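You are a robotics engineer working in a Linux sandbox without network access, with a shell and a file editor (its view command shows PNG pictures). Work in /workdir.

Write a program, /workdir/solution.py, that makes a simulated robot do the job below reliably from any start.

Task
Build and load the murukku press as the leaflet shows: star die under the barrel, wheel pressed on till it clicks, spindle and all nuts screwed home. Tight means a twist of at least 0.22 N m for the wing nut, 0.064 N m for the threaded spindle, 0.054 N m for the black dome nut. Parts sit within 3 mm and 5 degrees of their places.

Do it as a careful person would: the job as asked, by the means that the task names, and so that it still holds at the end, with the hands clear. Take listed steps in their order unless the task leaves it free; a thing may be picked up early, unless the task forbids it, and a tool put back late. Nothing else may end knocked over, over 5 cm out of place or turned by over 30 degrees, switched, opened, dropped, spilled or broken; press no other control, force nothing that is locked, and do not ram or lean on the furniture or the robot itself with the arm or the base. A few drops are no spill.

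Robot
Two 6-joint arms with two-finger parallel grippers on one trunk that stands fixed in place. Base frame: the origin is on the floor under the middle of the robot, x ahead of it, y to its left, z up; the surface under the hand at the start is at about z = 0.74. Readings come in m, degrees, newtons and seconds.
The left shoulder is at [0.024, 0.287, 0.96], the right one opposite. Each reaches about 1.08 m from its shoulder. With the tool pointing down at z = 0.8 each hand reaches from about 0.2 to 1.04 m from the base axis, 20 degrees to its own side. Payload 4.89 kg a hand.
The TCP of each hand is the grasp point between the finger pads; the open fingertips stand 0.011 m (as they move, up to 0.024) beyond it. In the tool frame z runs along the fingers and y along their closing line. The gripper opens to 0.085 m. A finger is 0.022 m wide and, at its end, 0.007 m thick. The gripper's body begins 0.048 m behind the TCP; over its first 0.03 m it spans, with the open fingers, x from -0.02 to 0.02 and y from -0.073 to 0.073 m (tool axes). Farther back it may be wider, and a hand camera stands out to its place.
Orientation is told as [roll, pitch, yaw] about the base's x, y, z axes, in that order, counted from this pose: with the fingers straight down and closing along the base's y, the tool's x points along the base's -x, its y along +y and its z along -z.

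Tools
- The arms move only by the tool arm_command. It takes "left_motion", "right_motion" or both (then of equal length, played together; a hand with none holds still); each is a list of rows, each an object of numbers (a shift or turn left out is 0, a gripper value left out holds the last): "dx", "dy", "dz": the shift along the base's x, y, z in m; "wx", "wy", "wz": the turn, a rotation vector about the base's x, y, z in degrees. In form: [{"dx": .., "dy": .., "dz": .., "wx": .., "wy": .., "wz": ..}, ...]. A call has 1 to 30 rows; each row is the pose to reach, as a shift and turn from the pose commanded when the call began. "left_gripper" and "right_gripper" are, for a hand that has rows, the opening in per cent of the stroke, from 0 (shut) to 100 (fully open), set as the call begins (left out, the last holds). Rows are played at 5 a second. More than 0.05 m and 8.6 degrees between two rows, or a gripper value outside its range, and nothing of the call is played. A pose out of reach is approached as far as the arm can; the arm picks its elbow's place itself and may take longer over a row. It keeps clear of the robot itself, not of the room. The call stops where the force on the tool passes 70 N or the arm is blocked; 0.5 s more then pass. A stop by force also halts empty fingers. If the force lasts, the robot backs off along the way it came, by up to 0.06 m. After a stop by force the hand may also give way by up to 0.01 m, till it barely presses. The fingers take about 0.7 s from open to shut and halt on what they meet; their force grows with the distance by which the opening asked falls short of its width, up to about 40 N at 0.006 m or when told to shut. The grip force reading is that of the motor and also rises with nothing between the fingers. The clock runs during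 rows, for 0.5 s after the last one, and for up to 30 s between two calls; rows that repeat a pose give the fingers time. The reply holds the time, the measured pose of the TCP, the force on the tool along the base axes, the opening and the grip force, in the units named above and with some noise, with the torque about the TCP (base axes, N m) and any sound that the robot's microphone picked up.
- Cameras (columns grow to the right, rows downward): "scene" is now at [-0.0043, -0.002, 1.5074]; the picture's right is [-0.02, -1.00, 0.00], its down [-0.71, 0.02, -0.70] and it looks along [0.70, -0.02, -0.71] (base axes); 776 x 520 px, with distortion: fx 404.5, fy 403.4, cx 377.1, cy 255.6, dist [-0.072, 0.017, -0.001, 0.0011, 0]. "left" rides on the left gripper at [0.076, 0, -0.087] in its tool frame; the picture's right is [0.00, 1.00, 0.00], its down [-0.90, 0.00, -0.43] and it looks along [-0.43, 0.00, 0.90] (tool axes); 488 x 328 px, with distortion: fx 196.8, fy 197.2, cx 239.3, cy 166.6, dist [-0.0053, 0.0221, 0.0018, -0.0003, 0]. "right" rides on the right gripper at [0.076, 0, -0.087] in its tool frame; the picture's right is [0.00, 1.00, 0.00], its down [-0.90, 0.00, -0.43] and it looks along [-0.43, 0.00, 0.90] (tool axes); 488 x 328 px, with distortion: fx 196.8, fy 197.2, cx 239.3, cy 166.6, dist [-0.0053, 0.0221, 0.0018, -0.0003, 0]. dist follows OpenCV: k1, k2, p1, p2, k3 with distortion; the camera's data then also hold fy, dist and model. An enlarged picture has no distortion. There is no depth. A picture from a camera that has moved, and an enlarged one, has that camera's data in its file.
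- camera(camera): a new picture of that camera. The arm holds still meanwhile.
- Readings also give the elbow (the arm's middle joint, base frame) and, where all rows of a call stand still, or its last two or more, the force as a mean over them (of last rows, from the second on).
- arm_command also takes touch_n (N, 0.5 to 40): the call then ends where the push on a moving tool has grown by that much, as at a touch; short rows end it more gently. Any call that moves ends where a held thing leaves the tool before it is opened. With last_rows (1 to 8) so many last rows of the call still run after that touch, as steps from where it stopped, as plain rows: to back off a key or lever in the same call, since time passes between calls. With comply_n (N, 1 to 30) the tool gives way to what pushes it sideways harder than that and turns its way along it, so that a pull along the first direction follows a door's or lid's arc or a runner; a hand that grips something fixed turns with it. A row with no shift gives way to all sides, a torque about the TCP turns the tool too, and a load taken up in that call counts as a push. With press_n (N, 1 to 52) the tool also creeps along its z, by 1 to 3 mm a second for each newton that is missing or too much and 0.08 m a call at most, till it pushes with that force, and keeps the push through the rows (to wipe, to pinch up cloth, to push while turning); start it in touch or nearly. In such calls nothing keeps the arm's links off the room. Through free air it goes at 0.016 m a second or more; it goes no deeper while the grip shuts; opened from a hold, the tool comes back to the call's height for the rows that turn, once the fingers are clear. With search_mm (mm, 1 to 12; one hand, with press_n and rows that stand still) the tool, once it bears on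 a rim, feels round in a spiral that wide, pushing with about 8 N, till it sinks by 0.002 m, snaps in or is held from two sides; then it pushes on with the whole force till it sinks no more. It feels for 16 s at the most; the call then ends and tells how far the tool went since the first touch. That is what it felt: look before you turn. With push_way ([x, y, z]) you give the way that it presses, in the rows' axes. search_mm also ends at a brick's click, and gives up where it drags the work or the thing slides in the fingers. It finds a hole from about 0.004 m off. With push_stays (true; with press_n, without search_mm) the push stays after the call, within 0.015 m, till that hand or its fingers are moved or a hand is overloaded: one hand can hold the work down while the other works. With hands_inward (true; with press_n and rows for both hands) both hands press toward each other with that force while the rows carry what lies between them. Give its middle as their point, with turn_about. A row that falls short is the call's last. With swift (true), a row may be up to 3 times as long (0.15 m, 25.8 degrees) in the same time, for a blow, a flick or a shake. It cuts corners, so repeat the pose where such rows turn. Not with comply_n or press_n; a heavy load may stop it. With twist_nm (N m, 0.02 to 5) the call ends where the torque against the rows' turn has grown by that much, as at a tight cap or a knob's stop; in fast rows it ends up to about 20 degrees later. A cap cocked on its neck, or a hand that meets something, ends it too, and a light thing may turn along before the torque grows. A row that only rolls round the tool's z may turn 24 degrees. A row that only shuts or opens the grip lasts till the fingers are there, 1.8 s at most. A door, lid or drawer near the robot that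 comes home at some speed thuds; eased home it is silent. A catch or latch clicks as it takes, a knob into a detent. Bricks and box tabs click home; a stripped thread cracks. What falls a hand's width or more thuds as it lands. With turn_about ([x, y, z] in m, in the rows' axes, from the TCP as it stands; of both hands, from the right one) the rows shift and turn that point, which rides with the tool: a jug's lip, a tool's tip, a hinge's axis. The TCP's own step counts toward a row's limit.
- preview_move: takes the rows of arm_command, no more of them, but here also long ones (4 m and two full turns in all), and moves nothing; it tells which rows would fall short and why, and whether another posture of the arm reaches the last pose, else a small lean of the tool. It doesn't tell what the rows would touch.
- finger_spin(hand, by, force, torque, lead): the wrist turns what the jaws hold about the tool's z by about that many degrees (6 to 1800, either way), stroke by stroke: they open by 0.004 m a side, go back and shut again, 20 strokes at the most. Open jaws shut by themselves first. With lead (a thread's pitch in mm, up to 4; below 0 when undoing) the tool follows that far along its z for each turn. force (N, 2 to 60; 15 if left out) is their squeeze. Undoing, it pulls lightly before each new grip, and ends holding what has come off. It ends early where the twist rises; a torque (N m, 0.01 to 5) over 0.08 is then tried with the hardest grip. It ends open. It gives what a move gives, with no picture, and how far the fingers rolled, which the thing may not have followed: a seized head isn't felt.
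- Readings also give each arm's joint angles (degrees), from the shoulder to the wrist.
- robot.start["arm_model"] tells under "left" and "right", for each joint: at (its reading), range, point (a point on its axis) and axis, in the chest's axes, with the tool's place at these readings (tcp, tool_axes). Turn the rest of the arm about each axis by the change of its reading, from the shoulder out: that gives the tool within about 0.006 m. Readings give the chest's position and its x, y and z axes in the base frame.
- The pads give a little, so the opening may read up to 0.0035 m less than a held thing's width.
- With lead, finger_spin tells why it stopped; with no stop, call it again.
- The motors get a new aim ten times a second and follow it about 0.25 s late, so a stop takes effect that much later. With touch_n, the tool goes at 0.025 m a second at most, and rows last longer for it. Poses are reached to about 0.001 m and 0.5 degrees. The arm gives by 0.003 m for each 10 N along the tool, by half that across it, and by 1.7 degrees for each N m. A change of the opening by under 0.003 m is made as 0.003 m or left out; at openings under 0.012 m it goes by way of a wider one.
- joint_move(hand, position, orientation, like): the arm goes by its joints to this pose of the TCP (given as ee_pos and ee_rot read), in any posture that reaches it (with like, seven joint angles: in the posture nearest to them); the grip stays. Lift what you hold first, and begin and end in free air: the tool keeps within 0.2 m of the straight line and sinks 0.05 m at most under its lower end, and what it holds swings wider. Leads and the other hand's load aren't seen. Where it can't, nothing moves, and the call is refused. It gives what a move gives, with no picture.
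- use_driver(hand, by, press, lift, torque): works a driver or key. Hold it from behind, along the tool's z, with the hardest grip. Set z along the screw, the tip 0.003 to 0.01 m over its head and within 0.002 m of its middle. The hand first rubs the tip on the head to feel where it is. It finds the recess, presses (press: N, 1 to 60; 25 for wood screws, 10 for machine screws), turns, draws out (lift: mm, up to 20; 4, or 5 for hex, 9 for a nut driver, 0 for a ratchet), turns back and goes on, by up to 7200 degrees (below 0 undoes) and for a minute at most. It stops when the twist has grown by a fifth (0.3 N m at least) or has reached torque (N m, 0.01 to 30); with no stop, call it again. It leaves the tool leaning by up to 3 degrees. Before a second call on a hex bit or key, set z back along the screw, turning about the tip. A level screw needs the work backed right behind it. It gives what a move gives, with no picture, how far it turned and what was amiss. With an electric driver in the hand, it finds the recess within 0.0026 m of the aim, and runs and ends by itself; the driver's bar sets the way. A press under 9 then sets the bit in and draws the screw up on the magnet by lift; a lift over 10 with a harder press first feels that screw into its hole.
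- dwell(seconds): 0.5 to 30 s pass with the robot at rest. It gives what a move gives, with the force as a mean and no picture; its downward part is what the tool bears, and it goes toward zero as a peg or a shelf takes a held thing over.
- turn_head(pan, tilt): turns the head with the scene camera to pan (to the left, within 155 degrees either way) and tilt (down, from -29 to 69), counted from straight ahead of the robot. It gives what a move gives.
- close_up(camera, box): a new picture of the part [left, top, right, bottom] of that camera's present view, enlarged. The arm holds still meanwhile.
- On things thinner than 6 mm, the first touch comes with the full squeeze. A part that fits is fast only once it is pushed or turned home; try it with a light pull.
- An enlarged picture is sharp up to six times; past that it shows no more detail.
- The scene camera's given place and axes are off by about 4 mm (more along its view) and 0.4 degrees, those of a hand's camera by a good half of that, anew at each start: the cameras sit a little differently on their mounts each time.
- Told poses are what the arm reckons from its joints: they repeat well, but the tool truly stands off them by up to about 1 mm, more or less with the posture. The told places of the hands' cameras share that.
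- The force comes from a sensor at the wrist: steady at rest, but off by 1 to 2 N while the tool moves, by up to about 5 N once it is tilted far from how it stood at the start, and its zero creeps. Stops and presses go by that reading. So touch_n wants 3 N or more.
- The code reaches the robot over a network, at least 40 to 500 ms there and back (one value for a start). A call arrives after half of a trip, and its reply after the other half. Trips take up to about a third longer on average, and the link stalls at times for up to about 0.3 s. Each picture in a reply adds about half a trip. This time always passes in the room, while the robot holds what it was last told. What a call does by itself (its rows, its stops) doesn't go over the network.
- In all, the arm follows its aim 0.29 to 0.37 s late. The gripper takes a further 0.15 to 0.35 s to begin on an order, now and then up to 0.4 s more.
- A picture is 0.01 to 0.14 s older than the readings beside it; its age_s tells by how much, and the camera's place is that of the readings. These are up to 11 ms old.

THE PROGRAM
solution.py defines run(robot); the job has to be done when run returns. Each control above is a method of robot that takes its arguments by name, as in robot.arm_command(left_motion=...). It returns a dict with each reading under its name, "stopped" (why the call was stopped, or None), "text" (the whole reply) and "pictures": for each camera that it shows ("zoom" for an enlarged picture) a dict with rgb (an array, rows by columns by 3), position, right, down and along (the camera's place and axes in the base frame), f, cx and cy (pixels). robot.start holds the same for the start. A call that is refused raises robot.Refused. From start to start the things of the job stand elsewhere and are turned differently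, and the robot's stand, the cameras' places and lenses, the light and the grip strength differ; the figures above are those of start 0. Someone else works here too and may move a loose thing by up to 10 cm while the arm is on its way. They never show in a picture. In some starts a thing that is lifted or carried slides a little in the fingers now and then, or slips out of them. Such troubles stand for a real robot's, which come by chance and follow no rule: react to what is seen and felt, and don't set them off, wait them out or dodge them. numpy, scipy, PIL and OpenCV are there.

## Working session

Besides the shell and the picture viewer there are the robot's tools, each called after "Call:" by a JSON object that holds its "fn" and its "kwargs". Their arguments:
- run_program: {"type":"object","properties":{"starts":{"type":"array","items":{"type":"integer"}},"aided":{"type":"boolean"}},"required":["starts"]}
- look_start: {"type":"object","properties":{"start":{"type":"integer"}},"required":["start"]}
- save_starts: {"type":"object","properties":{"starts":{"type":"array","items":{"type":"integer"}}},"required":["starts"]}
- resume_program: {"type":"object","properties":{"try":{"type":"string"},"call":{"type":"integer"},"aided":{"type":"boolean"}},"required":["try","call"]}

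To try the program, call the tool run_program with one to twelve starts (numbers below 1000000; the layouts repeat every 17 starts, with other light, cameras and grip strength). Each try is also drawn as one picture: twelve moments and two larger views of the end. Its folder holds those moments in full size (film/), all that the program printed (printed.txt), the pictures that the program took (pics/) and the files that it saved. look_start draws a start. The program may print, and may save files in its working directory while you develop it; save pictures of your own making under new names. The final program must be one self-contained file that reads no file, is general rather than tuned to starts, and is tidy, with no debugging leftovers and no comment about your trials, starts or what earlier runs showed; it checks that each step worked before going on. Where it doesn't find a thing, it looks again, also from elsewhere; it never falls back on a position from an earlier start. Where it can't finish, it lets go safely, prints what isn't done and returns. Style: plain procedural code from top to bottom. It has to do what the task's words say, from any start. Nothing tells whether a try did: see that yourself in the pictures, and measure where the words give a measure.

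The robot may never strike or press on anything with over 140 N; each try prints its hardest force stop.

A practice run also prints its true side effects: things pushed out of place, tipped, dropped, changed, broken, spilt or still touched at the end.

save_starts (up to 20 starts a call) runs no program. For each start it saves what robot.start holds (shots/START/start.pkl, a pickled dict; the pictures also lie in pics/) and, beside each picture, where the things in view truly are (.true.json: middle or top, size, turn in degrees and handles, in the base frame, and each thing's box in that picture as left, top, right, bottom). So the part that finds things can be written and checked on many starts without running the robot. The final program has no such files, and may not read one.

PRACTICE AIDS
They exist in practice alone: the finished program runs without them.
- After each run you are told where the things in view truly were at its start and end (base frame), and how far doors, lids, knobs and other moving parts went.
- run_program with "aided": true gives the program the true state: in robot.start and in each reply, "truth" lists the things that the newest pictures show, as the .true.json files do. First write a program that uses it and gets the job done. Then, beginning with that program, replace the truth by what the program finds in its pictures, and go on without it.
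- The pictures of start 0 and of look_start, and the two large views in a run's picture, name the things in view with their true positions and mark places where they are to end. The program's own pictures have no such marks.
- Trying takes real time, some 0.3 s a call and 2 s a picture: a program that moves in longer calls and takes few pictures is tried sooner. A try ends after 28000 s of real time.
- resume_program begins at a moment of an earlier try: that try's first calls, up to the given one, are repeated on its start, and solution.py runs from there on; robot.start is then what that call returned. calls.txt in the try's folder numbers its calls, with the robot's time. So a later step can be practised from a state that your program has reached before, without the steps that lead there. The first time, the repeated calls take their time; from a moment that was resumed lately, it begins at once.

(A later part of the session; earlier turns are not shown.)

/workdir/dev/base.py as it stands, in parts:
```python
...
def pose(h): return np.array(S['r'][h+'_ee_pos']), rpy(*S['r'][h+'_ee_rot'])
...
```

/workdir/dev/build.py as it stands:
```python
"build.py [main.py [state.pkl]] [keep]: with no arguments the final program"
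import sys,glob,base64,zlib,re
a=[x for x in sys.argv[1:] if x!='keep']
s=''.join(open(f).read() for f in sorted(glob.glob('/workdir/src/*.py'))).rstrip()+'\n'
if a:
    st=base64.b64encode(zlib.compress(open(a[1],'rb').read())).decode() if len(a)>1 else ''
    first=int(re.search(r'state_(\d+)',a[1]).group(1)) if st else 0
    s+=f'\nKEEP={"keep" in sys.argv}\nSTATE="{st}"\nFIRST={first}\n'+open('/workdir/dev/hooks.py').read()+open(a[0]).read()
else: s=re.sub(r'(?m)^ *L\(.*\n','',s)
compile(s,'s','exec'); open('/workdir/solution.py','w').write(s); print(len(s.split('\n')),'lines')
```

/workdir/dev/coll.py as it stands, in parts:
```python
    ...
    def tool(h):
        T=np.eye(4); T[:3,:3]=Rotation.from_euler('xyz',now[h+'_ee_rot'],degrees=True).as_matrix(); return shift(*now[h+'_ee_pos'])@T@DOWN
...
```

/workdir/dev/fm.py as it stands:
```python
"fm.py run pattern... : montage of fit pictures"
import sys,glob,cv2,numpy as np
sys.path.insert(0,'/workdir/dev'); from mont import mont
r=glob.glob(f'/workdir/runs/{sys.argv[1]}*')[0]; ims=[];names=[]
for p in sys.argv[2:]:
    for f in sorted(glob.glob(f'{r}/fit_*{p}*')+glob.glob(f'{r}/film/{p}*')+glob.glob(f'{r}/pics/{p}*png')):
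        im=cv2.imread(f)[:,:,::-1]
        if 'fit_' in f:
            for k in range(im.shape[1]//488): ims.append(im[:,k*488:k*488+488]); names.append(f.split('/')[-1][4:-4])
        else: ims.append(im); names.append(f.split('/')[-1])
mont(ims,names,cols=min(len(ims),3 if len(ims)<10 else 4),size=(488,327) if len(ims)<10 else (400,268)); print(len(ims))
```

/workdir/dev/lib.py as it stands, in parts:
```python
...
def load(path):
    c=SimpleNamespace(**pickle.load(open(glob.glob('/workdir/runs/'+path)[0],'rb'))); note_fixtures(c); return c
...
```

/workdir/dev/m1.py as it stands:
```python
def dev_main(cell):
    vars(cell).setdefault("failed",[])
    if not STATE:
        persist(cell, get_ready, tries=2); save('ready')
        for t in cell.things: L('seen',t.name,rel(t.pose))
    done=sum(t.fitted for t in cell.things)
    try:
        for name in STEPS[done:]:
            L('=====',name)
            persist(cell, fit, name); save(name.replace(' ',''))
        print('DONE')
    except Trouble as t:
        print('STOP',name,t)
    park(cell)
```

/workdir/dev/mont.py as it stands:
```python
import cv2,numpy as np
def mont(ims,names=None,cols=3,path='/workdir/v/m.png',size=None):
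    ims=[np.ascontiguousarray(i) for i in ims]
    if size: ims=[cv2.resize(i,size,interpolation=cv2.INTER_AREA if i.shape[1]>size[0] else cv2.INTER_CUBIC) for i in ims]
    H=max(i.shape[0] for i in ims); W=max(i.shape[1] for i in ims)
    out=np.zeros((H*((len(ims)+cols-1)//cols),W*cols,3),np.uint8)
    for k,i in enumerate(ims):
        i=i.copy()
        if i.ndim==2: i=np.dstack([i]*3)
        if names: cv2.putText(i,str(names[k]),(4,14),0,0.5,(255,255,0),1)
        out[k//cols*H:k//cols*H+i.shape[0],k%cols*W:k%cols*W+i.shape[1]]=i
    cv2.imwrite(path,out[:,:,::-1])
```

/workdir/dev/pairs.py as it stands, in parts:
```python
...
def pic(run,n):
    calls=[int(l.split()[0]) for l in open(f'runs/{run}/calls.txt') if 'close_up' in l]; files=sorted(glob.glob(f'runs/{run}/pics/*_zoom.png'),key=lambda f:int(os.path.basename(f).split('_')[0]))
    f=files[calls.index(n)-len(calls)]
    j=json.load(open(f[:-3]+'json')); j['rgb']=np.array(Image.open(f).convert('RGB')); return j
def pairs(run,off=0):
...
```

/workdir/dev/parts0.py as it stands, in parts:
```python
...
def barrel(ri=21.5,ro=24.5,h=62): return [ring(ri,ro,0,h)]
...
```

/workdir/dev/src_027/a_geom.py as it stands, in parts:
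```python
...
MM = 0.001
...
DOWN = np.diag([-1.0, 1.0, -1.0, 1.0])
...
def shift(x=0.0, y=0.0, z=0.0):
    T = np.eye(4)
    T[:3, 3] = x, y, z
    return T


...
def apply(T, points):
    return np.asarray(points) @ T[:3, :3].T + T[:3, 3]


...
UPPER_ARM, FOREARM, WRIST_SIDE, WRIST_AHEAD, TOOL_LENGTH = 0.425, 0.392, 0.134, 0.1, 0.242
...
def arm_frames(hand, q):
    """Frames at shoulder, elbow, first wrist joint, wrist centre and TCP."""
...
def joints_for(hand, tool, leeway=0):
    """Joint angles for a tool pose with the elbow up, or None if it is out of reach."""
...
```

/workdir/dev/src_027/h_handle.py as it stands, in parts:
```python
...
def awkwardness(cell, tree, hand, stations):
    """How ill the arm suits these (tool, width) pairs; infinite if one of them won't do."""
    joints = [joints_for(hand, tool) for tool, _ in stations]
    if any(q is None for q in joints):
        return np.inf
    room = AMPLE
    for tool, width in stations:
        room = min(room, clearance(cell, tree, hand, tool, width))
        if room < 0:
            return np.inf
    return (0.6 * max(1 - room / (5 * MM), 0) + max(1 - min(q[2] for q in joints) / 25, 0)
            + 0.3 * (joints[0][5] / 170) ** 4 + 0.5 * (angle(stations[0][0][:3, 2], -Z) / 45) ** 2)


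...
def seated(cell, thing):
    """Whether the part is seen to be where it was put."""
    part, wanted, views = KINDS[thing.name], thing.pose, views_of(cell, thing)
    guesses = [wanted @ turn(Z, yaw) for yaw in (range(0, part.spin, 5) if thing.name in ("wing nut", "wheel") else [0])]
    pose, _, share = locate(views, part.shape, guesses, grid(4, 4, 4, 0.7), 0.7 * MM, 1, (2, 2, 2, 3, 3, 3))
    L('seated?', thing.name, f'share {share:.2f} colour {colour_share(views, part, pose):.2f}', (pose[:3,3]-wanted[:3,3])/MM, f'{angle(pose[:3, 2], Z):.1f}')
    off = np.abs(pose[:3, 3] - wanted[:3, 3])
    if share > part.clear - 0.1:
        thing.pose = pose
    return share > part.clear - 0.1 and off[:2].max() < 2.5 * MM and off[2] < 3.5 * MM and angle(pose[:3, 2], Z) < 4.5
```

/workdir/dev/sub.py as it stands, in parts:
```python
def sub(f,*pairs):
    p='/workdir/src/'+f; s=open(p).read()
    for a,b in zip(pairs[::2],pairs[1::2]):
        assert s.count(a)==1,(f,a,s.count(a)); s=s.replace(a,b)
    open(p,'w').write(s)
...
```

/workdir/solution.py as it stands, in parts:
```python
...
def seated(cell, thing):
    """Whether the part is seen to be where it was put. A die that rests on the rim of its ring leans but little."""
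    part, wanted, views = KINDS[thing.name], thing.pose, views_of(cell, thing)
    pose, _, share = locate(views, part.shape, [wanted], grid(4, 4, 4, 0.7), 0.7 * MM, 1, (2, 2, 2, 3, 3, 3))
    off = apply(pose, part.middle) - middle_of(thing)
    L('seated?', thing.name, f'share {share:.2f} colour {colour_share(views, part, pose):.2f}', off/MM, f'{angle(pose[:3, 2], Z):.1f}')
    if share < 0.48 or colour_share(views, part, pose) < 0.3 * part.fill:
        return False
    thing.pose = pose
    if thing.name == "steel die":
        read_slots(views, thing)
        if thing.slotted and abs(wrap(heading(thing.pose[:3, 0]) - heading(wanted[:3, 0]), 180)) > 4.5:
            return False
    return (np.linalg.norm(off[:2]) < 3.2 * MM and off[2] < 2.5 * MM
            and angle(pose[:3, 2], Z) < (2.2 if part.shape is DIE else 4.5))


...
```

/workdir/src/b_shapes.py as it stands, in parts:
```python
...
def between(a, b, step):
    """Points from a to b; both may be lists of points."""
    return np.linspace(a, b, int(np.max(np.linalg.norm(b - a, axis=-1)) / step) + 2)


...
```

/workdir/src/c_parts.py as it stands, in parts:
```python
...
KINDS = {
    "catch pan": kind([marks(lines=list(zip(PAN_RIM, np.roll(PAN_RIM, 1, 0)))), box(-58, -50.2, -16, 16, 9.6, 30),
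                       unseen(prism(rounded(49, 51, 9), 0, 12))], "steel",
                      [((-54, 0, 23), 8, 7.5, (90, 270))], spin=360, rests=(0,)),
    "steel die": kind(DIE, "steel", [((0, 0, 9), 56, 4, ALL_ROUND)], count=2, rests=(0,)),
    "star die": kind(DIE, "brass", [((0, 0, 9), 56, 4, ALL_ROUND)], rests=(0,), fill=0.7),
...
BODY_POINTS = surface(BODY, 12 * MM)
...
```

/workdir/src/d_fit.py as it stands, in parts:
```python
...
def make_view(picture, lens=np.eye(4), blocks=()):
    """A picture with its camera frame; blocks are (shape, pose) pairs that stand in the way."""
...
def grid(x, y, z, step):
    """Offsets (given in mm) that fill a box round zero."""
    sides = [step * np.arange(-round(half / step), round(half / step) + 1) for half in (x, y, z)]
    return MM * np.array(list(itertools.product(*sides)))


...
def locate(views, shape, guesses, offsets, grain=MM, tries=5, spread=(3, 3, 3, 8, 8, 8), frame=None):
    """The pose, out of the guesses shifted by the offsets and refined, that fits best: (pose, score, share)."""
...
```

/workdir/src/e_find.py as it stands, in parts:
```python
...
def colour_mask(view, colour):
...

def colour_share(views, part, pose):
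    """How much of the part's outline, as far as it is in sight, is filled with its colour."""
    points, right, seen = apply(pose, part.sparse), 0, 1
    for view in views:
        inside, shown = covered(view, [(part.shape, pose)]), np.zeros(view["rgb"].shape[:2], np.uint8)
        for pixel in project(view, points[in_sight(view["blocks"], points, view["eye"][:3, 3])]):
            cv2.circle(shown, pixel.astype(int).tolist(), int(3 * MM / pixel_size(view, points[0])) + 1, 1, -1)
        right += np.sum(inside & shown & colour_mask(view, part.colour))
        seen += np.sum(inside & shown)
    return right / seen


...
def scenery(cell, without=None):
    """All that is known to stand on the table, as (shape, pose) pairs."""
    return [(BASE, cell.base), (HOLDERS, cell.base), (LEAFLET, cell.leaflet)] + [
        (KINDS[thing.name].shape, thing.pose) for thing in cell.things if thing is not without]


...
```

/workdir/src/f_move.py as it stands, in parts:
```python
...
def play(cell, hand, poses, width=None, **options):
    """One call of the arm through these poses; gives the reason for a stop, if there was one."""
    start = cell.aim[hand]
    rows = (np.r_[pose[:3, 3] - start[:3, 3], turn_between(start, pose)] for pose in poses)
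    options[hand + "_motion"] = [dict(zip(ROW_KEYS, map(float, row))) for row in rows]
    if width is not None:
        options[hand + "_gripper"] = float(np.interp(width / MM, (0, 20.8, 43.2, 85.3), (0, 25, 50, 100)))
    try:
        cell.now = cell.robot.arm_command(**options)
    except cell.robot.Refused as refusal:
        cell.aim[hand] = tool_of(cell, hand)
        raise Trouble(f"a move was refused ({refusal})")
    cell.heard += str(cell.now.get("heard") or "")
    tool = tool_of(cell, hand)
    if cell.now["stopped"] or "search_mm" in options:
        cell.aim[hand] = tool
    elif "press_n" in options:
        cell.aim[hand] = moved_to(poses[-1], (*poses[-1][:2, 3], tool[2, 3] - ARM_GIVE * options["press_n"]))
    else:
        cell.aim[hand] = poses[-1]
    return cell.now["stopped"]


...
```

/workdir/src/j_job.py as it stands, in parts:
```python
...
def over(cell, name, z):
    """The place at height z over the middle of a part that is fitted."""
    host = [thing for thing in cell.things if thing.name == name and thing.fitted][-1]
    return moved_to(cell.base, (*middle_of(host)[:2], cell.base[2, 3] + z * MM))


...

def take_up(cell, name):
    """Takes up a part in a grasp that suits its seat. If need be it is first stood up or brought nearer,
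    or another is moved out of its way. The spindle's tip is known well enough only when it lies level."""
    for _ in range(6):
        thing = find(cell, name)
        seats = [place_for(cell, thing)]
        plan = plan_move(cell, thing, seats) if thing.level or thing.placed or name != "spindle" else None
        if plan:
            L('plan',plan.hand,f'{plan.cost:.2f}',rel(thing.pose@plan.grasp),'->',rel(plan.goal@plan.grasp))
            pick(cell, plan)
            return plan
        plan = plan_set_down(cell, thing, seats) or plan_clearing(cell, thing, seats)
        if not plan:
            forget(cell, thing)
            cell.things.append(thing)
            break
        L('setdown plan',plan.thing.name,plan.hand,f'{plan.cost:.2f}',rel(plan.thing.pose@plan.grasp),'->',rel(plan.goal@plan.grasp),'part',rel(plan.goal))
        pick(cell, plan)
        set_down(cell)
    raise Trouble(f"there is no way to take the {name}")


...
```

Call:
{"fn": "run_program", "kwargs": {"starts": [18,28,26,22]}}

```text
start 18: the program ran to its end; ended at 753 s after 295 calls; force stops 0; side effects: none; picture: runs/028_start18/film.png
truly, at the start (base frame, m): catch pan middle [0.688, 0.488, 0.766], turned -94.0 degrees; brass star die middle [0.653, 0.02, 0.758], turned -73.0 degrees; spare steel die middle [0.749, 0.275, 0.758], turned 8.0 degrees; spare steel die middle [0.719, -0.393, 0.754], turned 90.0 degrees; brass barrel middle [0.927, 0.534, 0.764], turned 173.0 degrees; dough log middle [0.758, 0.112, 0.77], turned -177.0 degrees; piston middle [0.666, 0.195, 0.77], turned 13.0 degrees; green bridge bar middle [0.815, 0.345, 0.773], turned -90.0 degrees; pillar sleeve middle [0.915, -0.16, 0.794], turned -90.0 degrees; thick washer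 middle [0.835, -0.16, 0.763], turned -90.0 degrees; pillar sleeve middle [0.915, -0.215, 0.794], turned -90.0 degrees; thick washer middle [0.835, -0.215, 0.763], turned -90.0 degrees; wing nut middle [0.904, -0.26, 0.76], turned -22.0 degrees; wing nut middle [0.687, -0.138, 0.76], turned -161.0 degrees; threaded spindle middle [0.82, -0.27, 0.763], turned -38.0 degrees; red hand wheel middle [0.829, -0.388, 0.759], turned 167.0 degrees
truly, at the end (base frame, m): catch pan middle [0.852, 0.049, 0.775], turned -90.0 degrees; brass star die middle [0.855, 0.05, 0.81], turned -72.0 degrees; spare steel die middle [0.856, 0.167, 0.766], turned 90.0 degrees; spare steel die middle [0.855, -0.066, 0.766], turned 125.0 degrees; brass barrel middle [0.855, 0.05, 0.838], turned -148.0 degrees; dough log middle [0.856, 0.051, 0.825], turned 177.0 degrees; piston middle [0.666, 0.195, 0.77], turned 13.0 degrees; green bridge bar middle [0.815, 0.345, 0.773], turned -90.0 degrees; pillar sleeve middle [0.915, -0.16, 0.794], turned -90.0 degrees; thick washer middle [0.835, -0.16, 0.763], turned -90.0 degrees; pillar sleeve middle [0.915, -0.215, 0.794], turned -90.0 degrees; thick washer middle [0.835, -0.215, 0.763], turned -90.0 degrees; wing nut middle [0.904, -0.26, 0.76], turned -22.0 degrees; wing nut middle [0.687, -0.138, 0.76], turned -161.0 degrees; threaded spindle middle [0.82, -0.27, 0.763], turned -38.0 degrees; red hand wheel middle [0.829, -0.388, 0.759], turned 167.0 degrees
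STOP dough the dough isn't to be found

start 28: the program ran to its end; ended at 652 s after 262 calls; force stops 0; side effects: none; picture: runs/028_start28/film.png
truly, at the start (base frame, m): catch pan middle [0.521, 0.413, 0.767], turned 159.0 degrees; brass star die middle [0.53, 0.3, 0.758], turned -90.0 degrees; spare steel die middle [0.508, -0.017, 0.758], turned 155.0 degrees; spare steel die middle [0.568, -0.108, 0.758], turned -97.0 degrees; brass barrel middle [0.658, 0.472, 0.783], turned 54.0 degrees; dough log middle [0.719, 0.359, 0.77], turned 95.0 degrees; piston middle [0.531, 0.133, 0.77], turned 145.0 degrees; green bridge bar middle [0.665, 0.345, 0.773], turned -90.0 degrees; pillar sleeve middle [0.765, -0.16, 0.794], turned -90.0 degrees; thick washer middle [0.685, -0.16, 0.763], turned -90.0 degrees; pillar sleeve middle [0.765, -0.215, 0.794], turned -90.0 degrees; thick washer middle [0.685, -0.215, 0.763], turned -90.0 degrees; wing nut middle [0.734, -0.229, 0.76], turned 82.0 degrees; wing nut middle [0.519, -0.252, 0.76], turned 22.0 degrees; threaded spindle middle [0.814, -0.253, 0.76], turned 11.0 degrees; red hand wheel middle [0.635, -0.358, 0.761], turned -107.0 degrees
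truly, at the end (base frame, m): catch pan middle [0.701, 0.05, 0.775], turned -90.0 degrees; brass star die middle [0.705, 0.05, 0.81], turned -90.0 degrees; spare steel die middle [0.705, 0.167, 0.766], turned 91.0 degrees; spare steel die middle [0.705, -0.066, 0.766], turned -92.0 degrees; brass barrel middle [0.706, 0.05, 0.838], turned 54.0 degrees; dough log middle [0.706, 0.051, 0.825], turned 92.0 degrees; piston middle [0.531, 0.133, 0.77], turned 145.0 degrees; green bridge bar middle [0.665, 0.345, 0.773], turned -90.0 degrees; pillar sleeve middle [0.765, -0.16, 0.794], turned -90.0 degrees; thick washer middle [0.685, -0.16, 0.763], turned -90.0 degrees; pillar sleeve middle [0.765, -0.215, 0.794], turned -90.0 degrees; thick washer middle [0.685, -0.215, 0.763], turned -90.0 degrees; wing nut middle [0.734, -0.229, 0.76], turned 82.0 degrees; wing nut middle [0.519, -0.252, 0.76], turned 22.0 degrees; threaded spindle middle [0.814, -0.253, 0.76], turned 11.0 degrees; red hand wheel middle [0.635, -0.358, 0.761], turned -107.0 degrees
STOP dough the dough isn't to be found

start 26: the program ran to its end; ended at 575 s after 245 calls; force stops 0; side effects: none; picture: runs/028_start26/film.png
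truly, at the start (base frame, m): catch pan middle [0.54, 0.452, 0.767], turned 117.0 degrees; brass star die middle [0.583, 0.068, 0.758], turned -136.0 degrees; spare steel die middle [0.482, 0.044, 0.758], turned 32.0 degrees; spare steel die middle [0.524, -0.386, 0.756], turned 26.0 degrees; brass barrel middle [0.541, 0.308, 0.783], turned 136.0 degrees; dough log middle [0.792, 0.355, 0.77], turned -108.0 degrees; piston middle [0.711, 0.496, 0.765], turned 15.0 degrees; green bridge bar middle [0.665, 0.345, 0.773], turned -90.0 degrees; pillar sleeve middle [0.765, -0.16, 0.794], turned -90.0 degrees; thick washer middle [0.685, -0.16, 0.763], turned -90.0 degrees; pillar sleeve middle [0.765, -0.215, 0.794], turned -90.0 degrees; thick washer middle [0.685, -0.215, 0.763], turned -90.0 degrees; wing nut middle [0.795, -0.005, 0.76], turned -178.0 degrees; wing nut middle [0.701, -0.31, 0.76], turned 121.0 degrees; threaded spindle middle [0.784, -0.281, 0.763], turned -22.0 degrees; red hand wheel middle [0.49, -0.135, 0.761], turned 144.0 degrees
truly, at the end (base frame, m): catch pan middle [0.701, 0.051, 0.775], turned -89.0 degrees; brass star die middle [0.706, 0.05, 0.81], turned -141.0 degrees; spare steel die middle [0.705, 0.166, 0.766], turned 89.0 degrees; spare steel die middle [0.704, -0.066, 0.766], turned 4.0 degrees; brass barrel middle [0.706, 0.05, 0.838], turned 136.0 degrees; dough log middle [0.706, 0.051, 0.825], turned -105.0 degrees; piston middle [0.711, 0.496, 0.765], turned 15.0 degrees; green bridge bar middle [0.665, 0.345, 0.773], turned -90.0 degrees; pillar sleeve middle [0.765, -0.16, 0.794], turned -90.0 degrees; thick washer middle [0.685, -0.16, 0.763], turned -90.0 degrees; pillar sleeve middle [0.765, -0.215, 0.794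], turned -90.0 degrees; thick washer middle [0.685, -0.215, 0.763], turned -90.0 degrees; wing nut middle [0.795, -0.005, 0.76], turned -178.0 degrees; wing nut middle [0.701, -0.31, 0.76], turned 121.0 degrees; threaded spindle middle [0.784, -0.281, 0.763], turned -22.0 degrees; red hand wheel middle [0.49, -0.135, 0.761], turned 144.0 degrees
STOP dough the dough isn't to be found

start 22: the program ran to its end; ended at 569 s after 245 calls; force stops 0; side effects: none; picture: runs/028_start22/film.png
truly, at the start (base frame, m): catch pan middle [0.655, 0.491, 0.765], turned 71.0 degrees; brass star die middle [0.579, 0.323, 0.758], turned 16.0 degrees; spare steel die middle [0.642, 0.012, 0.758], turned -2.0 degrees; spare steel die middle [0.596, -0.337, 0.758], turned 138.0 degrees; brass barrel middle [0.884, 0.254, 0.783], turned -109.0 degrees; dough log middle [0.657, 0.205, 0.77], turned 130.0 degrees; piston middle [0.864, 0.339, 0.77], turned -120.0 degrees; green bridge bar middle [0.765, 0.345, 0.773], turned -90.0 degrees; pillar sleeve middle [0.865, -0.16, 0.794], turned -90.0 degrees; thick washer middle [0.785, -0.16, 0.763], turned -90.0 degrees; pillar sleeve middle [0.865, -0.215, 0.794], turned -90.0 degrees; thick washer middle [0.785, -0.215, 0.763], turned -90.0 degrees; wing nut middle [0.904, -0.224, 0.76], turned -113.0 degrees; wing nut middle [0.566, -0.257, 0.75], turned 140.0 degrees; threaded spindle middle [0.895, -0.103, 0.763], turned -87.0 degrees; red hand wheel middle [0.717, -0.322, 0.761], turned 29.0 degrees
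truly, at the end (base frame, m): catch pan middle [0.801, 0.051, 0.775], turned -89.0 degrees; brass star die middle [0.805, 0.05, 0.81], turned 16.0 degrees; spare steel die middle [0.805, 0.165, 0.766], turned 90.0 degrees; spare steel die middle [0.805, -0.066, 0.766], turned 173.0 degrees; brass barrel middle [0.805, 0.049, 0.838], turned -109.0 degrees; dough log middle [0.806, 0.049, 0.825], turned 118.0 degrees; piston middle [0.864, 0.339, 0.77], turned -120.0 degrees; green bridge bar middle [0.765, 0.345, 0.773], turned -90.0 degrees; pillar sleeve middle [0.865, -0.16, 0.794], turned -90.0 degrees; thick washer middle [0.785, -0.16, 0.763], turned -90.0 degrees; pillar sleeve middle [0.865, -0.215, 0.794], turned -90.0 degrees; thick washer middle [0.785, -0.215, 0.763], turned -90.0 degrees; wing nut middle [0.904, -0.224, 0.76], turned -113.0 degrees; wing nut middle [0.566, -0.257, 0.75], turned 140.0 degrees; threaded spindle middle [0.895, -0.103, 0.763], turned -87.0 degrees; red hand wheel middle [0.717, -0.322, 0.761], turned 29.0 degrees
STOP dough the dough isn't to be found
```

```bash
cd /workdir && grep -h "seated?\|TROUBLE\|setdown" runs/028_*/log.txt | sed 's/  */ /g' | cut -c1-175; python3 dev/fm.py 028_start28 seated_dough seated_barrel; cp v/m.png v/m1.png
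```

```text
[48|124s] setdown plan dough right 0.00 [-97. 62.4 42.6] tilt 179.9 dir 149 yaw -150 -> [-110. 105. 42.4] tilt 180.0 dir 178 yaw -150 part [-110. 105. 0.] tilt 0.0 dir -2 yaw 
[85|216s] seated? catch pan share 0.71 colour 0.76 [ 0.45 -0.81 -0.91] 0.3
[105|259s] seated? steel die share 0.74 colour 0.91 [ 0.92 1.04 -0.04] 0.1
[126|305s] seated? steel die share 0.71 colour 0.92 [-0.17 -0.64 -0.17] 0.2
[147|356s] seated? star die share 0.78 colour 0.95 [-0.35 0.05 0.27] 0.1
[156|380s] TROUBLE the fingers met something on their way to the barrel
[160|388s] setdown plan barrel left 3.24 [ 72.9 508. 23.2] tilt 132.3 dir -80 yaw -114 -> [-162.9 367.1 55.5] tilt 135.0 dir 45 yaw -135 part [-155. 375. 0.] tilt 0.0 dir -2 y
[165|408s] TROUBLE the fingers met something on their way to the barrel
[169|415s] setdown plan barrel left 3.58 [ 69.6 459. 22.9] tilt 149.8 dir 78 yaw -95 -> [-149.9 383.8 55.9] tilt 120.0 dir -120 yaw -120 part [-155. 375. 0.] tilt 0.0 dir -2 y
[199|503s] seated? barrel share 0.78 colour 0.93 [ 0.66 0.1 -0.63] 0.1
[220|542s] seated? dough share 0.89 colour 0.04 [ 0.08 0.45 -0.98] 3.2
[220|542s] TROUBLE the dough isn't seen to sit right
[293|720s] TROUBLE the dough isn't to be found
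[66|148s] seated? catch pan share 0.72 colour 0.75 [ 0.62 0.64 -2.67] 0.6
[87|196s] seated? steel die share 0.74 colour 0.91 [ 0.72 0.1 -0.25] 0.4
[108|256s] seated? steel die share 0.69 colour 0.92 [ 0.55 -0.58 -0.05] 0.2
[129|303s] seated? star die share 0.76 colour 0.96 [ 0.44 -0.03 -0.42] 0.1
[149|340s] seated? barrel share 0.81 colour 0.94 [ 0.18 -0.46 -1.07] 0.1
[170|376s] seated? dough share 0.89 colour 0.06 [ 0.46 -0.23 -1.11] 0.4
[170|376s] TROUBLE the dough isn't seen to sit right
[243|540s] TROUBLE the dough isn't to be found
[65|155s] seated? catch pan share 0.71 colour 0.68 [ 0.97 0.45 -1.59] 0.4
[85|202s] seated? steel die share 0.79 colour 0.90 [0.23 0.54 0.46] 0.2
[106|246s] seated? steel die share 0.64 colour 0.92 [-0.29 -0.77 -0.24] 0.2
[126|287s] seated? star die share 0.71 colour 0.94 [0.75 0.24 0.4 ] 0.3
[148|338s] seated? barrel share 0.69 colour 0.91 [ 0.11 0.38 -0.51] 0.6
[170|384s] seated? dough share 0.80 colour 0.00 [-0.06 1.24 0.5 ] 2.7
[170|384s] TROUBLE the dough isn't seen to sit right
[243|552s] TROUBLE the dough isn't to be found
[64|151s] seated? catch pan share 0.63 colour 0.75 [ 1.12 1.11 -1.97] 0.8
[86|208s] seated? steel die share 0.67 colour 0.93 [ 0.29 -0.79 0.15] 0.2
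[106|254s] seated? steel die share 0.64 colour 0.93 [0.58 1.19 0.09] 0.1
[145|363s] seated? star die share 0.68 colour 0.95 [ 0.83 -0.23 0.13] 0.1
[166|411s] seated? barrel share 0.71 colour 0.94 [-0.02 0.2 -0.15] 0.5
[187|452s] seated? dough share 0.86 colour 0.02 [ 0.41 0.79 -1.58] 0.3
[187|452s] TROUBLE the dough isn't seen to sit right
[260|627s] TROUBLE the dough isn't to be found
4
```

View /workdir/v/m.png

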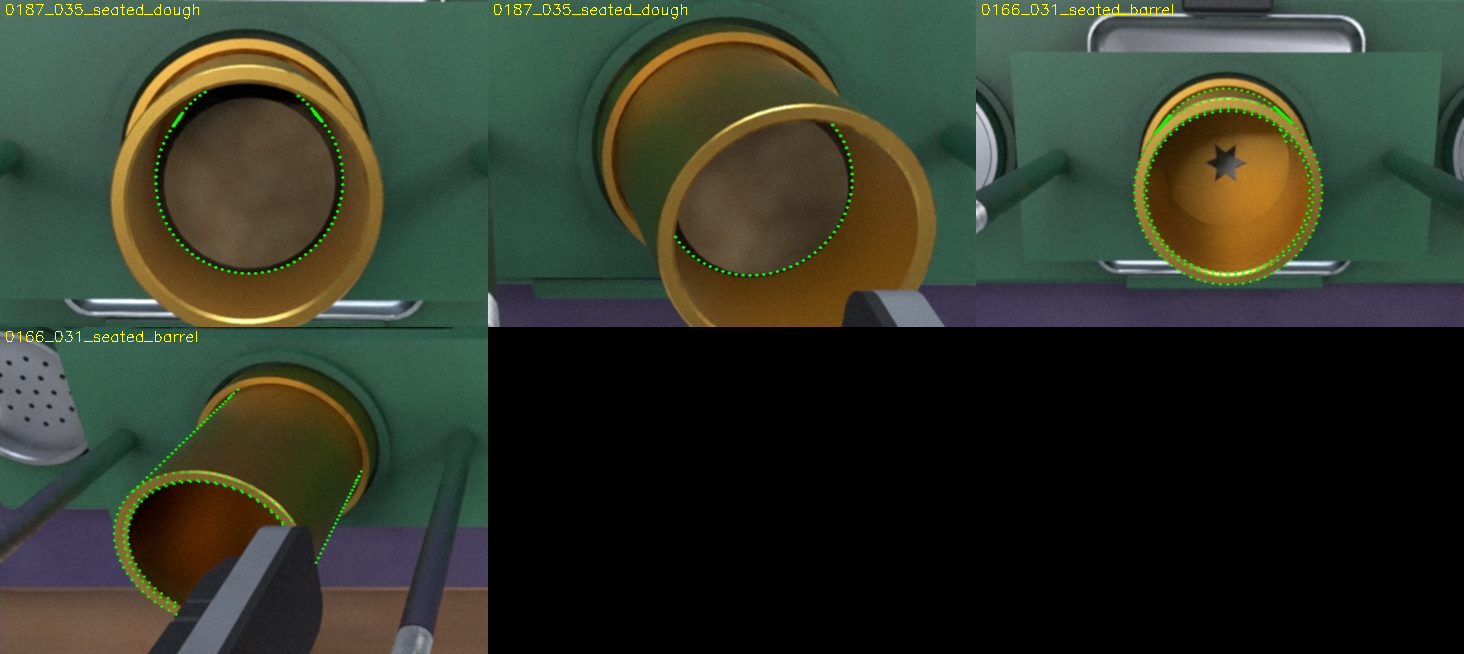

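```bash
cd /workdir && W=215 dev/lg 028_start18 "===== barrel" | sed -n 1,42p; python3 dev/fm.py 028_start18 pick_barrel 0152_*inspect
```

```text
[147|356s] ===== barrel
[151|363s] locate inspect barrel [ 76.9 514.6 12.3] tilt 90.3 dir -97 yaw -7 share 0.62 moved 39.9mm 90.2deg 2.0s
[151|363s] locate read_chamfers barrel [ 76.8 514.6 12.5] tilt 90.3 dir -97 yaw -7 share 0.62 moved 0.2mm 0.0deg 0.1s
[151|363s] locate read_chamfers barrel [ 69.5 452.1 12.3] tilt 90.0 dir 83 yaw -7 share 0.58 moved 0.9mm 0.3deg 0.1s
[151|363s] locate inspect barrel [ 77.1 514.5 12. ] tilt 90.0 dir -97 yaw -7 share 0.62 moved 0.9mm 0.2deg 0.1s
[151|363s] plan left 3.22 [ 68.2 457. 21.6] tilt 119.3 dir 76 yaw 103 -> [ -9.7 0. 113.2] tilt 150.0 dir -0 yaw 180
[153|372s] locate pick barrel [ 76.8 514. 12.5] tilt 90.1 dir -97 yaw -7 share 0.67 moved 0.6mm 0.2deg 0.1s
[154|372s] > arm l 19 {'touch_n': 5} [ 67. 456.6 61. ] [ 23.1 57.3 -76.3] F [-1.8 -1.3 0.9] T [ 0.04 -0.06 -0.2 ] w 62.7 0.0 
[155|377s] > arm l 2 {'touch_n': 5} [ 67. 456.6 61.2] [ 23.2 57.3 -76.3] F [-1.6 -0.9 0.7] T [ 0.04 -0.05 -0.17] w 62.7 0.0 
[156|380s] TROUBLE the fingers met something on their way to the barrel
[160|388s] locate inspect barrel [ 69.4 452.4 12.7] tilt 90.3 dir 83 yaw 173 share 0.67 moved 39.4mm 90.3deg 2.1s
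[160|388s] locate read_chamfers barrel [ 69.5 452.4 12.5] tilt 90.4 dir 83 yaw 173 share 0.68 moved 0.2mm 0.1deg 0.1s
[160|388s] locate read_chamfers barrel [ 77. 514.4 12.4] tilt 90.3 dir -97 yaw 173 share 0.67 moved 0.5mm 0.6deg 0.1s
[160|388s] locate inspect barrel [ 69.6 452.5 12.2] tilt 90.0 dir 83 yaw 173 share 0.67 moved 0.6mm 0.1deg 0.2s
[160|388s] setdown plan barrel left 3.24 [ 72.9 508. 23.2] tilt 132.3 dir -80 yaw -114 -> [-162.9 367.1 55.5] tilt 135.0 dir 45 yaw -135 part [-155. 375. 0.] tilt 0.0 dir -2 yaw 150
[162|401s] locate pick barrel [ 69.1 452.5 12.5] tilt 90.0 dir 83 yaw 173 share 0.63 moved 0.5mm 0.1deg 0.1s
[163|401s] > arm l 13 {'touch_n': 5} [ 72.3 508.2 28. ] [-25. 42.5 66. ] F [-1.6 -1.4 -0.4] T [ 0.08 -0.17 0.26] w 62.7 0.1 
[164|405s] > arm l 2 {'touch_n': 5} [ 72.2 508.3 28.2] [-25. 42.5 66. ] F [-1.6 -1.6 0. ] T [ 0.14 -0.17 0.26] w 62.7 0.0 
[165|408s] TROUBLE the fingers met something on their way to the barrel
[169|415s] locate inspect barrel [ 69.3 452.5 12.7] tilt 90.3 dir 83 yaw 173 share 0.67 moved 39.5mm 90.4deg 2.0s
[169|415s] locate read_chamfers barrel [ 69.3 452.5 12.7] tilt 90.4 dir 83 yaw 173 share 0.67 moved 0.0mm 0.0deg 0.2s
[169|415s] locate read_chamfers barrel [ 76.9 514.5 12.7] tilt 90.3 dir -97 yaw 173 share 0.68 moved 0.7mm 0.7deg 0.2s
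[169|415s] locate inspect barrel [ 76.8 514.5 12.7] tilt 90.0 dir -97 yaw 173 share 0.67 moved 0.2mm 0.1deg 0.2s
[169|415s] setdown plan barrel left 3.58 [ 69.6 459. 22.9] tilt 149.8 dir 78 yaw -95 -> [-149.9 383.8 55.9] tilt 120.0 dir -120 yaw -120 part [-155. 375. 0.] tilt 0.0 dir -2 yaw 150
[171|442s] locate pick barrel [ 76.9 514.7 12.8] tilt 90.0 dir -97 yaw 173 share 0.66 moved 0.2mm 0.1deg 0.1s
[172|442s] > arm l 12 {'touch_n': 5} [ 68.7 459.5 23.4] [ -3.5 -30. 84.6] F [-0.8 -0.8 1.3] T [ 0.05 -0.06 -0.03] w 62.7 0.0 
[173|446s] > arm l 1 {'gripper': 0.0} [ 68.6 459.3 23.4] [ -3.4 -30. 84.6] F [-0.1 -0.8 1.1] T [0.07 0.01 0.01] w 48.9 27.6 
[177|455s] > arm l 11 {'touch_n': 4} [-150.1 384.7 55.4] [ 0. 59.9 60.1] F [-1.2 -2. -0.1] T [-0.03 -0.09 0.06] w 48.9 27.7 stopped in row 11 (left hand): TOUCH
[178|459s] > arm l 1 {'gripper': 65.202} [-150.1 384.7 55.4] [ 0. 59.9 60.1] F [-0.9 -1.9 -1.1] T [-0.03 -0.02 0.05] w 55.5 0.1 
[183|468s] locate inspect barrel [-154.9 375. -0.3] tilt 0.2 dir -145 yaw -0 share 0.79 moved 0.8mm 0.2deg 3.1s
[183|468s] locate read_chamfers barrel [-154.9 375. -0.3] tilt 0.2 dir -146 yaw -0 share 0.79 moved 0.0mm 0.0deg 0.2s
[183|468s] locate read_chamfers barrel [-155.1 374.9 61. ] tilt 179.6 dir 15 yaw -0 share 0.61 moved 0.8mm 0.2deg 0.2s
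[183|468s] locate inspect barrel [-155.1 375. -0.3] tilt 0.1 dir -31 yaw -0 share 0.78 moved 0.8mm 0.0deg 0.1s
[183|468s] plan left 0.00 [-155. 374.9 61.9] tilt 179.9 dir 149 yaw 135 -> [ -0.4 0. 116.8] tilt 180.0 dir 178 yaw 135
[185|474s] locate pick barrel [-155.6 374.6 0.2] tilt 0.1 dir -30 yaw -0 share 0.70 moved 0.6mm 0.0deg 0.2s
[186|474s] > arm l 12 {'touch_n': 5} [-156.2 374.4 61.4] [ -0.1 -0.1 -44.8] F [ 0.7 -0.5 0.8] T [0.09 0.12 0.02] w 62.4 0.0 
[187|478s] > arm l 1 {'gripper': 0.0} [-156.2 374.4 61.5] [ -0.1 -0.1 -44.8] F [ 0.5 -0.4 1. ] T [0.13 0.08 0.04] w 49.2 27.6 
[191|488s] slid 0.4 0.70 0.67
[191|488s] base off [-0.31 -0.2 -0.14]
[193|492s] > arm l 6 {'touch_n': 4} [ -0.5 0.1 118.4] [ 0.2 -0.3 -44.8] F [ 0.6 -0.2 -1. ] T [0.05 0.1 0.02] w 49.2 27.5 
[194|494s] > arm l 1 {'gripper': 65.439} [ -0.5 0.1 118.5] [ 0.2 -0.3 -44.8] F [ 0.7 -0.1 1.2] T [0.04 0.12 0.02] w 56.1 0.2 
[199|503s] locate seated barrel [ 0.3 0.2 54.4] tilt 0.2 dir -55 yaw -0 share 0.78 moved 0.9mm 0.2deg 0.5s
4
```

```bash
cd /workdir && python3 - <<'EOF'
import json
for l in open('runs/028_start18/moves.txt'):
    n,j=l.split(' ',1)
    if int(n) in (152,154,163,172):
        a,r=json.loads(j); print(n,[x for x in r['text'].split('\n') if not x.startswith(('right','chest','head','time','left_force','left_tor','left_w','left_gr'))], )
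EOF
python3 - <<'EOF'
import pickle,glob
d=pickle.load(open(sorted(glob.glob('/workdir/shots/0/start.pkl'))[0],'rb'))
print([(j['range']) for j in d['arm_model']['left']['joints']] if 'joints' in d['arm_model']['left'] else d['arm_model']['left'])
EOF
```

```text
152 ['left_ee_pos: [0.9134, 0.4697, 0.8745]', 'left_ee_rot: [23.8, 56.8, -75.8]', 'left_joint angles: [1.4, 62.0, 0.0, 58.4, 140.4, 147.8, -98.5]', 'left_elbow: [0.4352, 0.4038, 1.16]', "left hand out of reach, approached as far as the arm can: row 21 (row 21: the arm would meet the robot's body; short by 0.04 m and 1.0 degrees)", "left joints allow a turn about the tool's z of: [70.0, -270.0]"]
154 ['left_ee_pos: [0.922, 0.5065, 0.8134]', 'left_ee_rot: [23.1, 57.3, -76.3]', 'left_joint angles: [-1.1, 68.7, 0.0, 55.6, 147.7, 147.2, -103.2]', 'left_elbow: [0.4561, 0.4212, 1.1151]', "left joints allow a turn about the tool's z of: [70.0, -280.0]"]
163 ['left_ee_pos: [0.9273, 0.5581, 0.7804]', 'left_ee_rot: [-25.0, 42.5, 66.0]', 'left_joint angles: [-29.4, 74.0, 0.0, 30.9, 85.2, 45.2, 38.3]', 'left_elbow: [0.42, 0.614, 1.0769]', "left joints allow a turn about the tool's z of: [210.0, -130.0]"]
172 ['left_ee_pos: [0.9237, 0.5094, 0.7758]', 'left_ee_rot: [-3.5, -30.0, 84.6]', 'left_joint angles: [-7.2, 63.9, 0.0, 53.5, 128.4, 118.3, 73.8]', 'left_elbow: [0.44, 0.4609, 1.147]', "left joints allow a turn about the tool's z of: [250.0, -100.0]"]
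{'at': [15.2, 6.05, 0.0, 91.75, 97.86, 89.98, 15.25], 'range': [[-170.0, 170.0], [-95.0, 112.0], [0.0, 0.0], [2.0, 164.0], [-66.0, 273.0], [-170.0, 170.0], [-175.0, 175.0]], 'point': [[0.06, 0.42, 0.0], [0.0238, 0.2868, 0.0], [0.0238, 0.2868, 0.0], [0.1014, 0.4015, 0.4226], [0.4762, 0.2996, 0.3694], [0.4429, 0.1771, 0.3694], [0.5395, 0.1508, 0.2695]], 'axis': [[0.0, 0.0, -1.0], [0.2623, 0.965, 0.0], [0.0, 0.0, 0.0], [0.2623, 0.965, 0.0], [-0.2623, -0.965, 0.0], [0.965, -0.2623, 0.0009], [-0.0008, 0.0006, 1.0]], 'slides': [False, False, False, False, False, False, False], 'tcp': [0.5396, 0.1507, 0.1275], 'tool_axes': [[-1.0, -0.0007, -0.0008], [-0.0007, 1.0, -0.0006], [0.0008, -0.0006, -1.0]]}
```

```bash
cd /workdir && grep -h -o "[a-z]* hand out of reach[^\\\\]*" runs/02[5-8]*/moves.txt | sed 's/row [0-9]*//g' | cut -c1-200 | sort | uniq -c; cat > /tmp/sc.py <<'EOF'
exec(open('/workdir/dev/lib.py').read())
import re
def selfd(hand,q):
    fr=arm_frames(hand,q); elbow,wrist,centre=(T[:3,3] for T in fr[1:4]); side=fr[0][:3,1]*(1 if hand=='right' else -1); knee=wrist+WRIST_SIDE*side
    P=apply(fr[4],BODY_POINTS)
    return [round(1000*cKDTree(between(a,b,0.003)).query(P)[0].min()) for a,b in ((elbow,wrist),(wrist,knee))]
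for f in sorted(glob.glob('/workdir/runs/02[5-8]*/moves.txt')):
  best=[]
  for l in open(f):
    n,j=l.split(' ',1); a,r=json.loads(j); hand='left' if 'left_motion' in a else 'right'
    T=shift(*r[hand+'_ee_pos']); T[:3,:3]=Rotation.from_euler('xyz',r[hand+'_ee_rot'],degrees=True).as_matrix(); T=T@DOWN
    q=joints_for(hand,T,10)
    if 'out of reach' in r['text']: print(f[14:26],n,hand,q.round(0),selfd(hand,q),re.search(r'out of reach[^\n]*',r['text']).group(0)[46:])
    elif q is not None and abs(q[4]-90)>30: best.append((selfd(hand,q),n,q.round(0).tolist()))
  print(f[14:26],sorted(best)[:2])
EOF
python3 /tmp/sc.py
```

```text
      1 nleft hand out of reach, approached as far as the arm can:  (: the arm would meet the robot's body; short by 0.04 m and 1.0 degrees)
025_start3/m []
026_start3/m [([60, 60], '501', [59.0, 70.0, 45.0, 99.0, 151.0, -71.0]), ([62, 62], '494', [59.0, 68.0, 46.0, 100.0, 147.0, -74.0])]
027_start0/m [([90, 76], '346', [7.0, 47.0, 96.0, 146.0, 135.0, 86.0]), ([90, 76], '347', [7.0, 47.0, 96.0, 146.0, 135.0, 86.0])]
027_start5/m []
027_start7/m [([67, 67], '516', [50.0, 78.0, 31.0, 109.0, 148.0, -89.0]), ([67, 67], '517', [50.0, 78.0, 31.0, 109.0, 148.0, -89.0])]
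028_start18/ 152 left [  1.  62.  58. 140. 148. -99.] [59, 59] : row 21 (row 21: the arm would meet the robot's body; short by 0.04 m and 1.0 degrees)
028_start18/ [([58, 58], '154', [-1.0, 69.0, 56.0, 148.0, 147.0, -103.0]), ([58, 58], '155', [-1.0, 69.0, 56.0, 148.0, 147.0, -103.0])]
028_start22/ []
028_start26/ []
028_start28/ []
```

```bash
cd /workdir && cat > /tmp/e6.py <<'EOF'
exec(open('/workdir/dev/sub.py').read())
sub('f_move.py','''    if cell.now["stopped"] or "search_mm" in options:
''','''    short = "out of reach" in cell.now["text"] and np.linalg.norm(tool[:3, 3] - poses[-1][:3, 3]) > 2 * MM
    if cell.now["stopped"] or short or "search_mm" in options:
''')
sub('h_handle.py','''            + 0.3 * (joints[0][5] / 170) ** 4''','''            + max(joints[0][4] - 138, 0) / 8 + 0.3 * (joints[0][5] / 170) ** 4''',
'''    if share < 0.48 or colour_share(views, part, pose) < 0.3 * part.fill:
''','''    if share < 0.48 or thing.name == "dough" and colour_share(views, part, pose, "brass") > 0.6:
''','colour {colour_share(views, part, pose):.2f}','colour {colour_share(views, part, pose):.2f} brass {colour_share(views, part, pose, "brass"):.2f}',
'''A die that rests on the rim of its ring leans but little."""''','''An empty barrel has the dough's outline, but shows brass;
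    a die that rests on the rim of its ring leans but little."""''')
sub('e_find.py','def colour_share(views, part, pose):','def colour_share(views, part, pose, colour=None):',
'is filled with its colour."""','is filled with its own or this colour."""','shown & colour_mask(view, part.colour))','shown & colour_mask(view, colour or part.colour))')
sub('j_job.py','''    or another is moved out of its way. The spindle's tip is known well enough only when it lies level."""''','''    or another is moved out of its way."""''',
'if thing.level or thing.placed or name != "spindle" else None','if known_well(thing) else None',
'def take_up(cell, name):','''def known_well(thing):
    """The barrel's ends can be told apart only when it stands, and the spindle's tip is sure only when it lies level."""
    if thing.name == "barrel":
        return thing.pose[2, 2] > 0.8
    return thing.name != "spindle" or thing.level or thing.placed


def take_up(cell, name):''')
EOF
python3 /tmp/e6.py; cat > /tmp/t.py <<'EOF'
__name__='x'
exec(open('/workdir/dev/pairs.py').read())
for run,n,nb in (('028_start28',187,166),('028_start26',170,148),('028_start22',170,149),('028_start18',220,199)):
    c=load(run+'/state_*barrel.pkl'); part=KINDS['dough']; pose=over(c,'barrel',55)
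    for k in (n,nb):
        V=[make_view(pic(run,j),blocks=scenery(c)) for j in (k-2,k)]
        p=locate(V,part.shape,[pose],grid(4,4,4,.7),.7*MM,1,(2,2,2,3,3,3)); print(run,k,round(p[2],2),round(colour_share(V,part,p[0],'brass'),2))
EOF
head -20 dev/pairs.py | cut -c1-200; OMP_NUM_THREADS=1 python3 /tmp/t.py
```

```text
exec(open('/workdir/dev/lib.py').read())
import re,os
from PIL import Image
def pic(run,n):
    calls=[int(l.split()[0]) for l in open(f'runs/{run}/calls.txt') if 'close_up' in l]; files=sorted(glob.glob(f'runs/{run}/pics/*_zoom.png'),key=lambda f:int(os.path.basename(f).split('_')[0]))
    f=files[calls.index(n)-len(calls)]
    j=json.load(open(f[:-3]+'json')); j['rgb']=np.array(Image.open(f).convert('RGB')); return j
def pairs(run,off=0):
    st=sorted(glob.glob(f'runs/{run}/state_*.pkl'))[0]; c=SimpleNamespace(**pickle.load(open(st,'rb'))); last=None; hand='left'; w=0
    for l in open(f'runs/{run}/log.txt'):
        m=re.search(r'> arm ([lr]) .* w ([\d.]+)',l)
        if m: hand={'l':'left','r':'right'}[m[1]]; w=float(m[2])*MM
        m=re.match(r'\[(\d+)\|.*locate in_fingers (.*?) \[(.*?)\] tilt (\S+) dir (\S+) yaw (\S+)',l)
        if m:
            n=int(m[1])+off; name=m[2].replace('die','steel die') if m[2]=='die' else m[2]
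            p=np.array(m[3].split(),float); tilt,d,yaw=map(float,m.groups()[3:6])
            z=(turn(Z,d)@turn(Y,tilt))[:3,2]; h=turn(Z,yaw)[:3,0]; side=np.cross(Z,h); x=unit(np.cross(side,z)); x*=np.sign(x@h)
            T=shift(*p*MM); T[:3,:3]=np.c_[x,np.cross(z,x),z]
            v=make_view(pic(run,n),c.lens[hand]); tool=v['eye']@inverse(CAMERA@c.lens[hand]); v['blocks']=gripper_blocks(tool,w)
            prev=last; last=(name,v,c.base@T,tool,n)
028_start28 187 0.82 0.06
028_start28 166 0.07 0.91
028_start26 170 0.75 0.1
028_start26 148 0.48 0.96
028_start22 170 0.9 0.05
028_start22 149 0.23 0.8
028_start18 220 0.89 0.09
028_start18 199 0.26 0.88
```

```bash
cd /workdir && python3 dev/build.py dev/m1.py
```

```text
1996 lines
```

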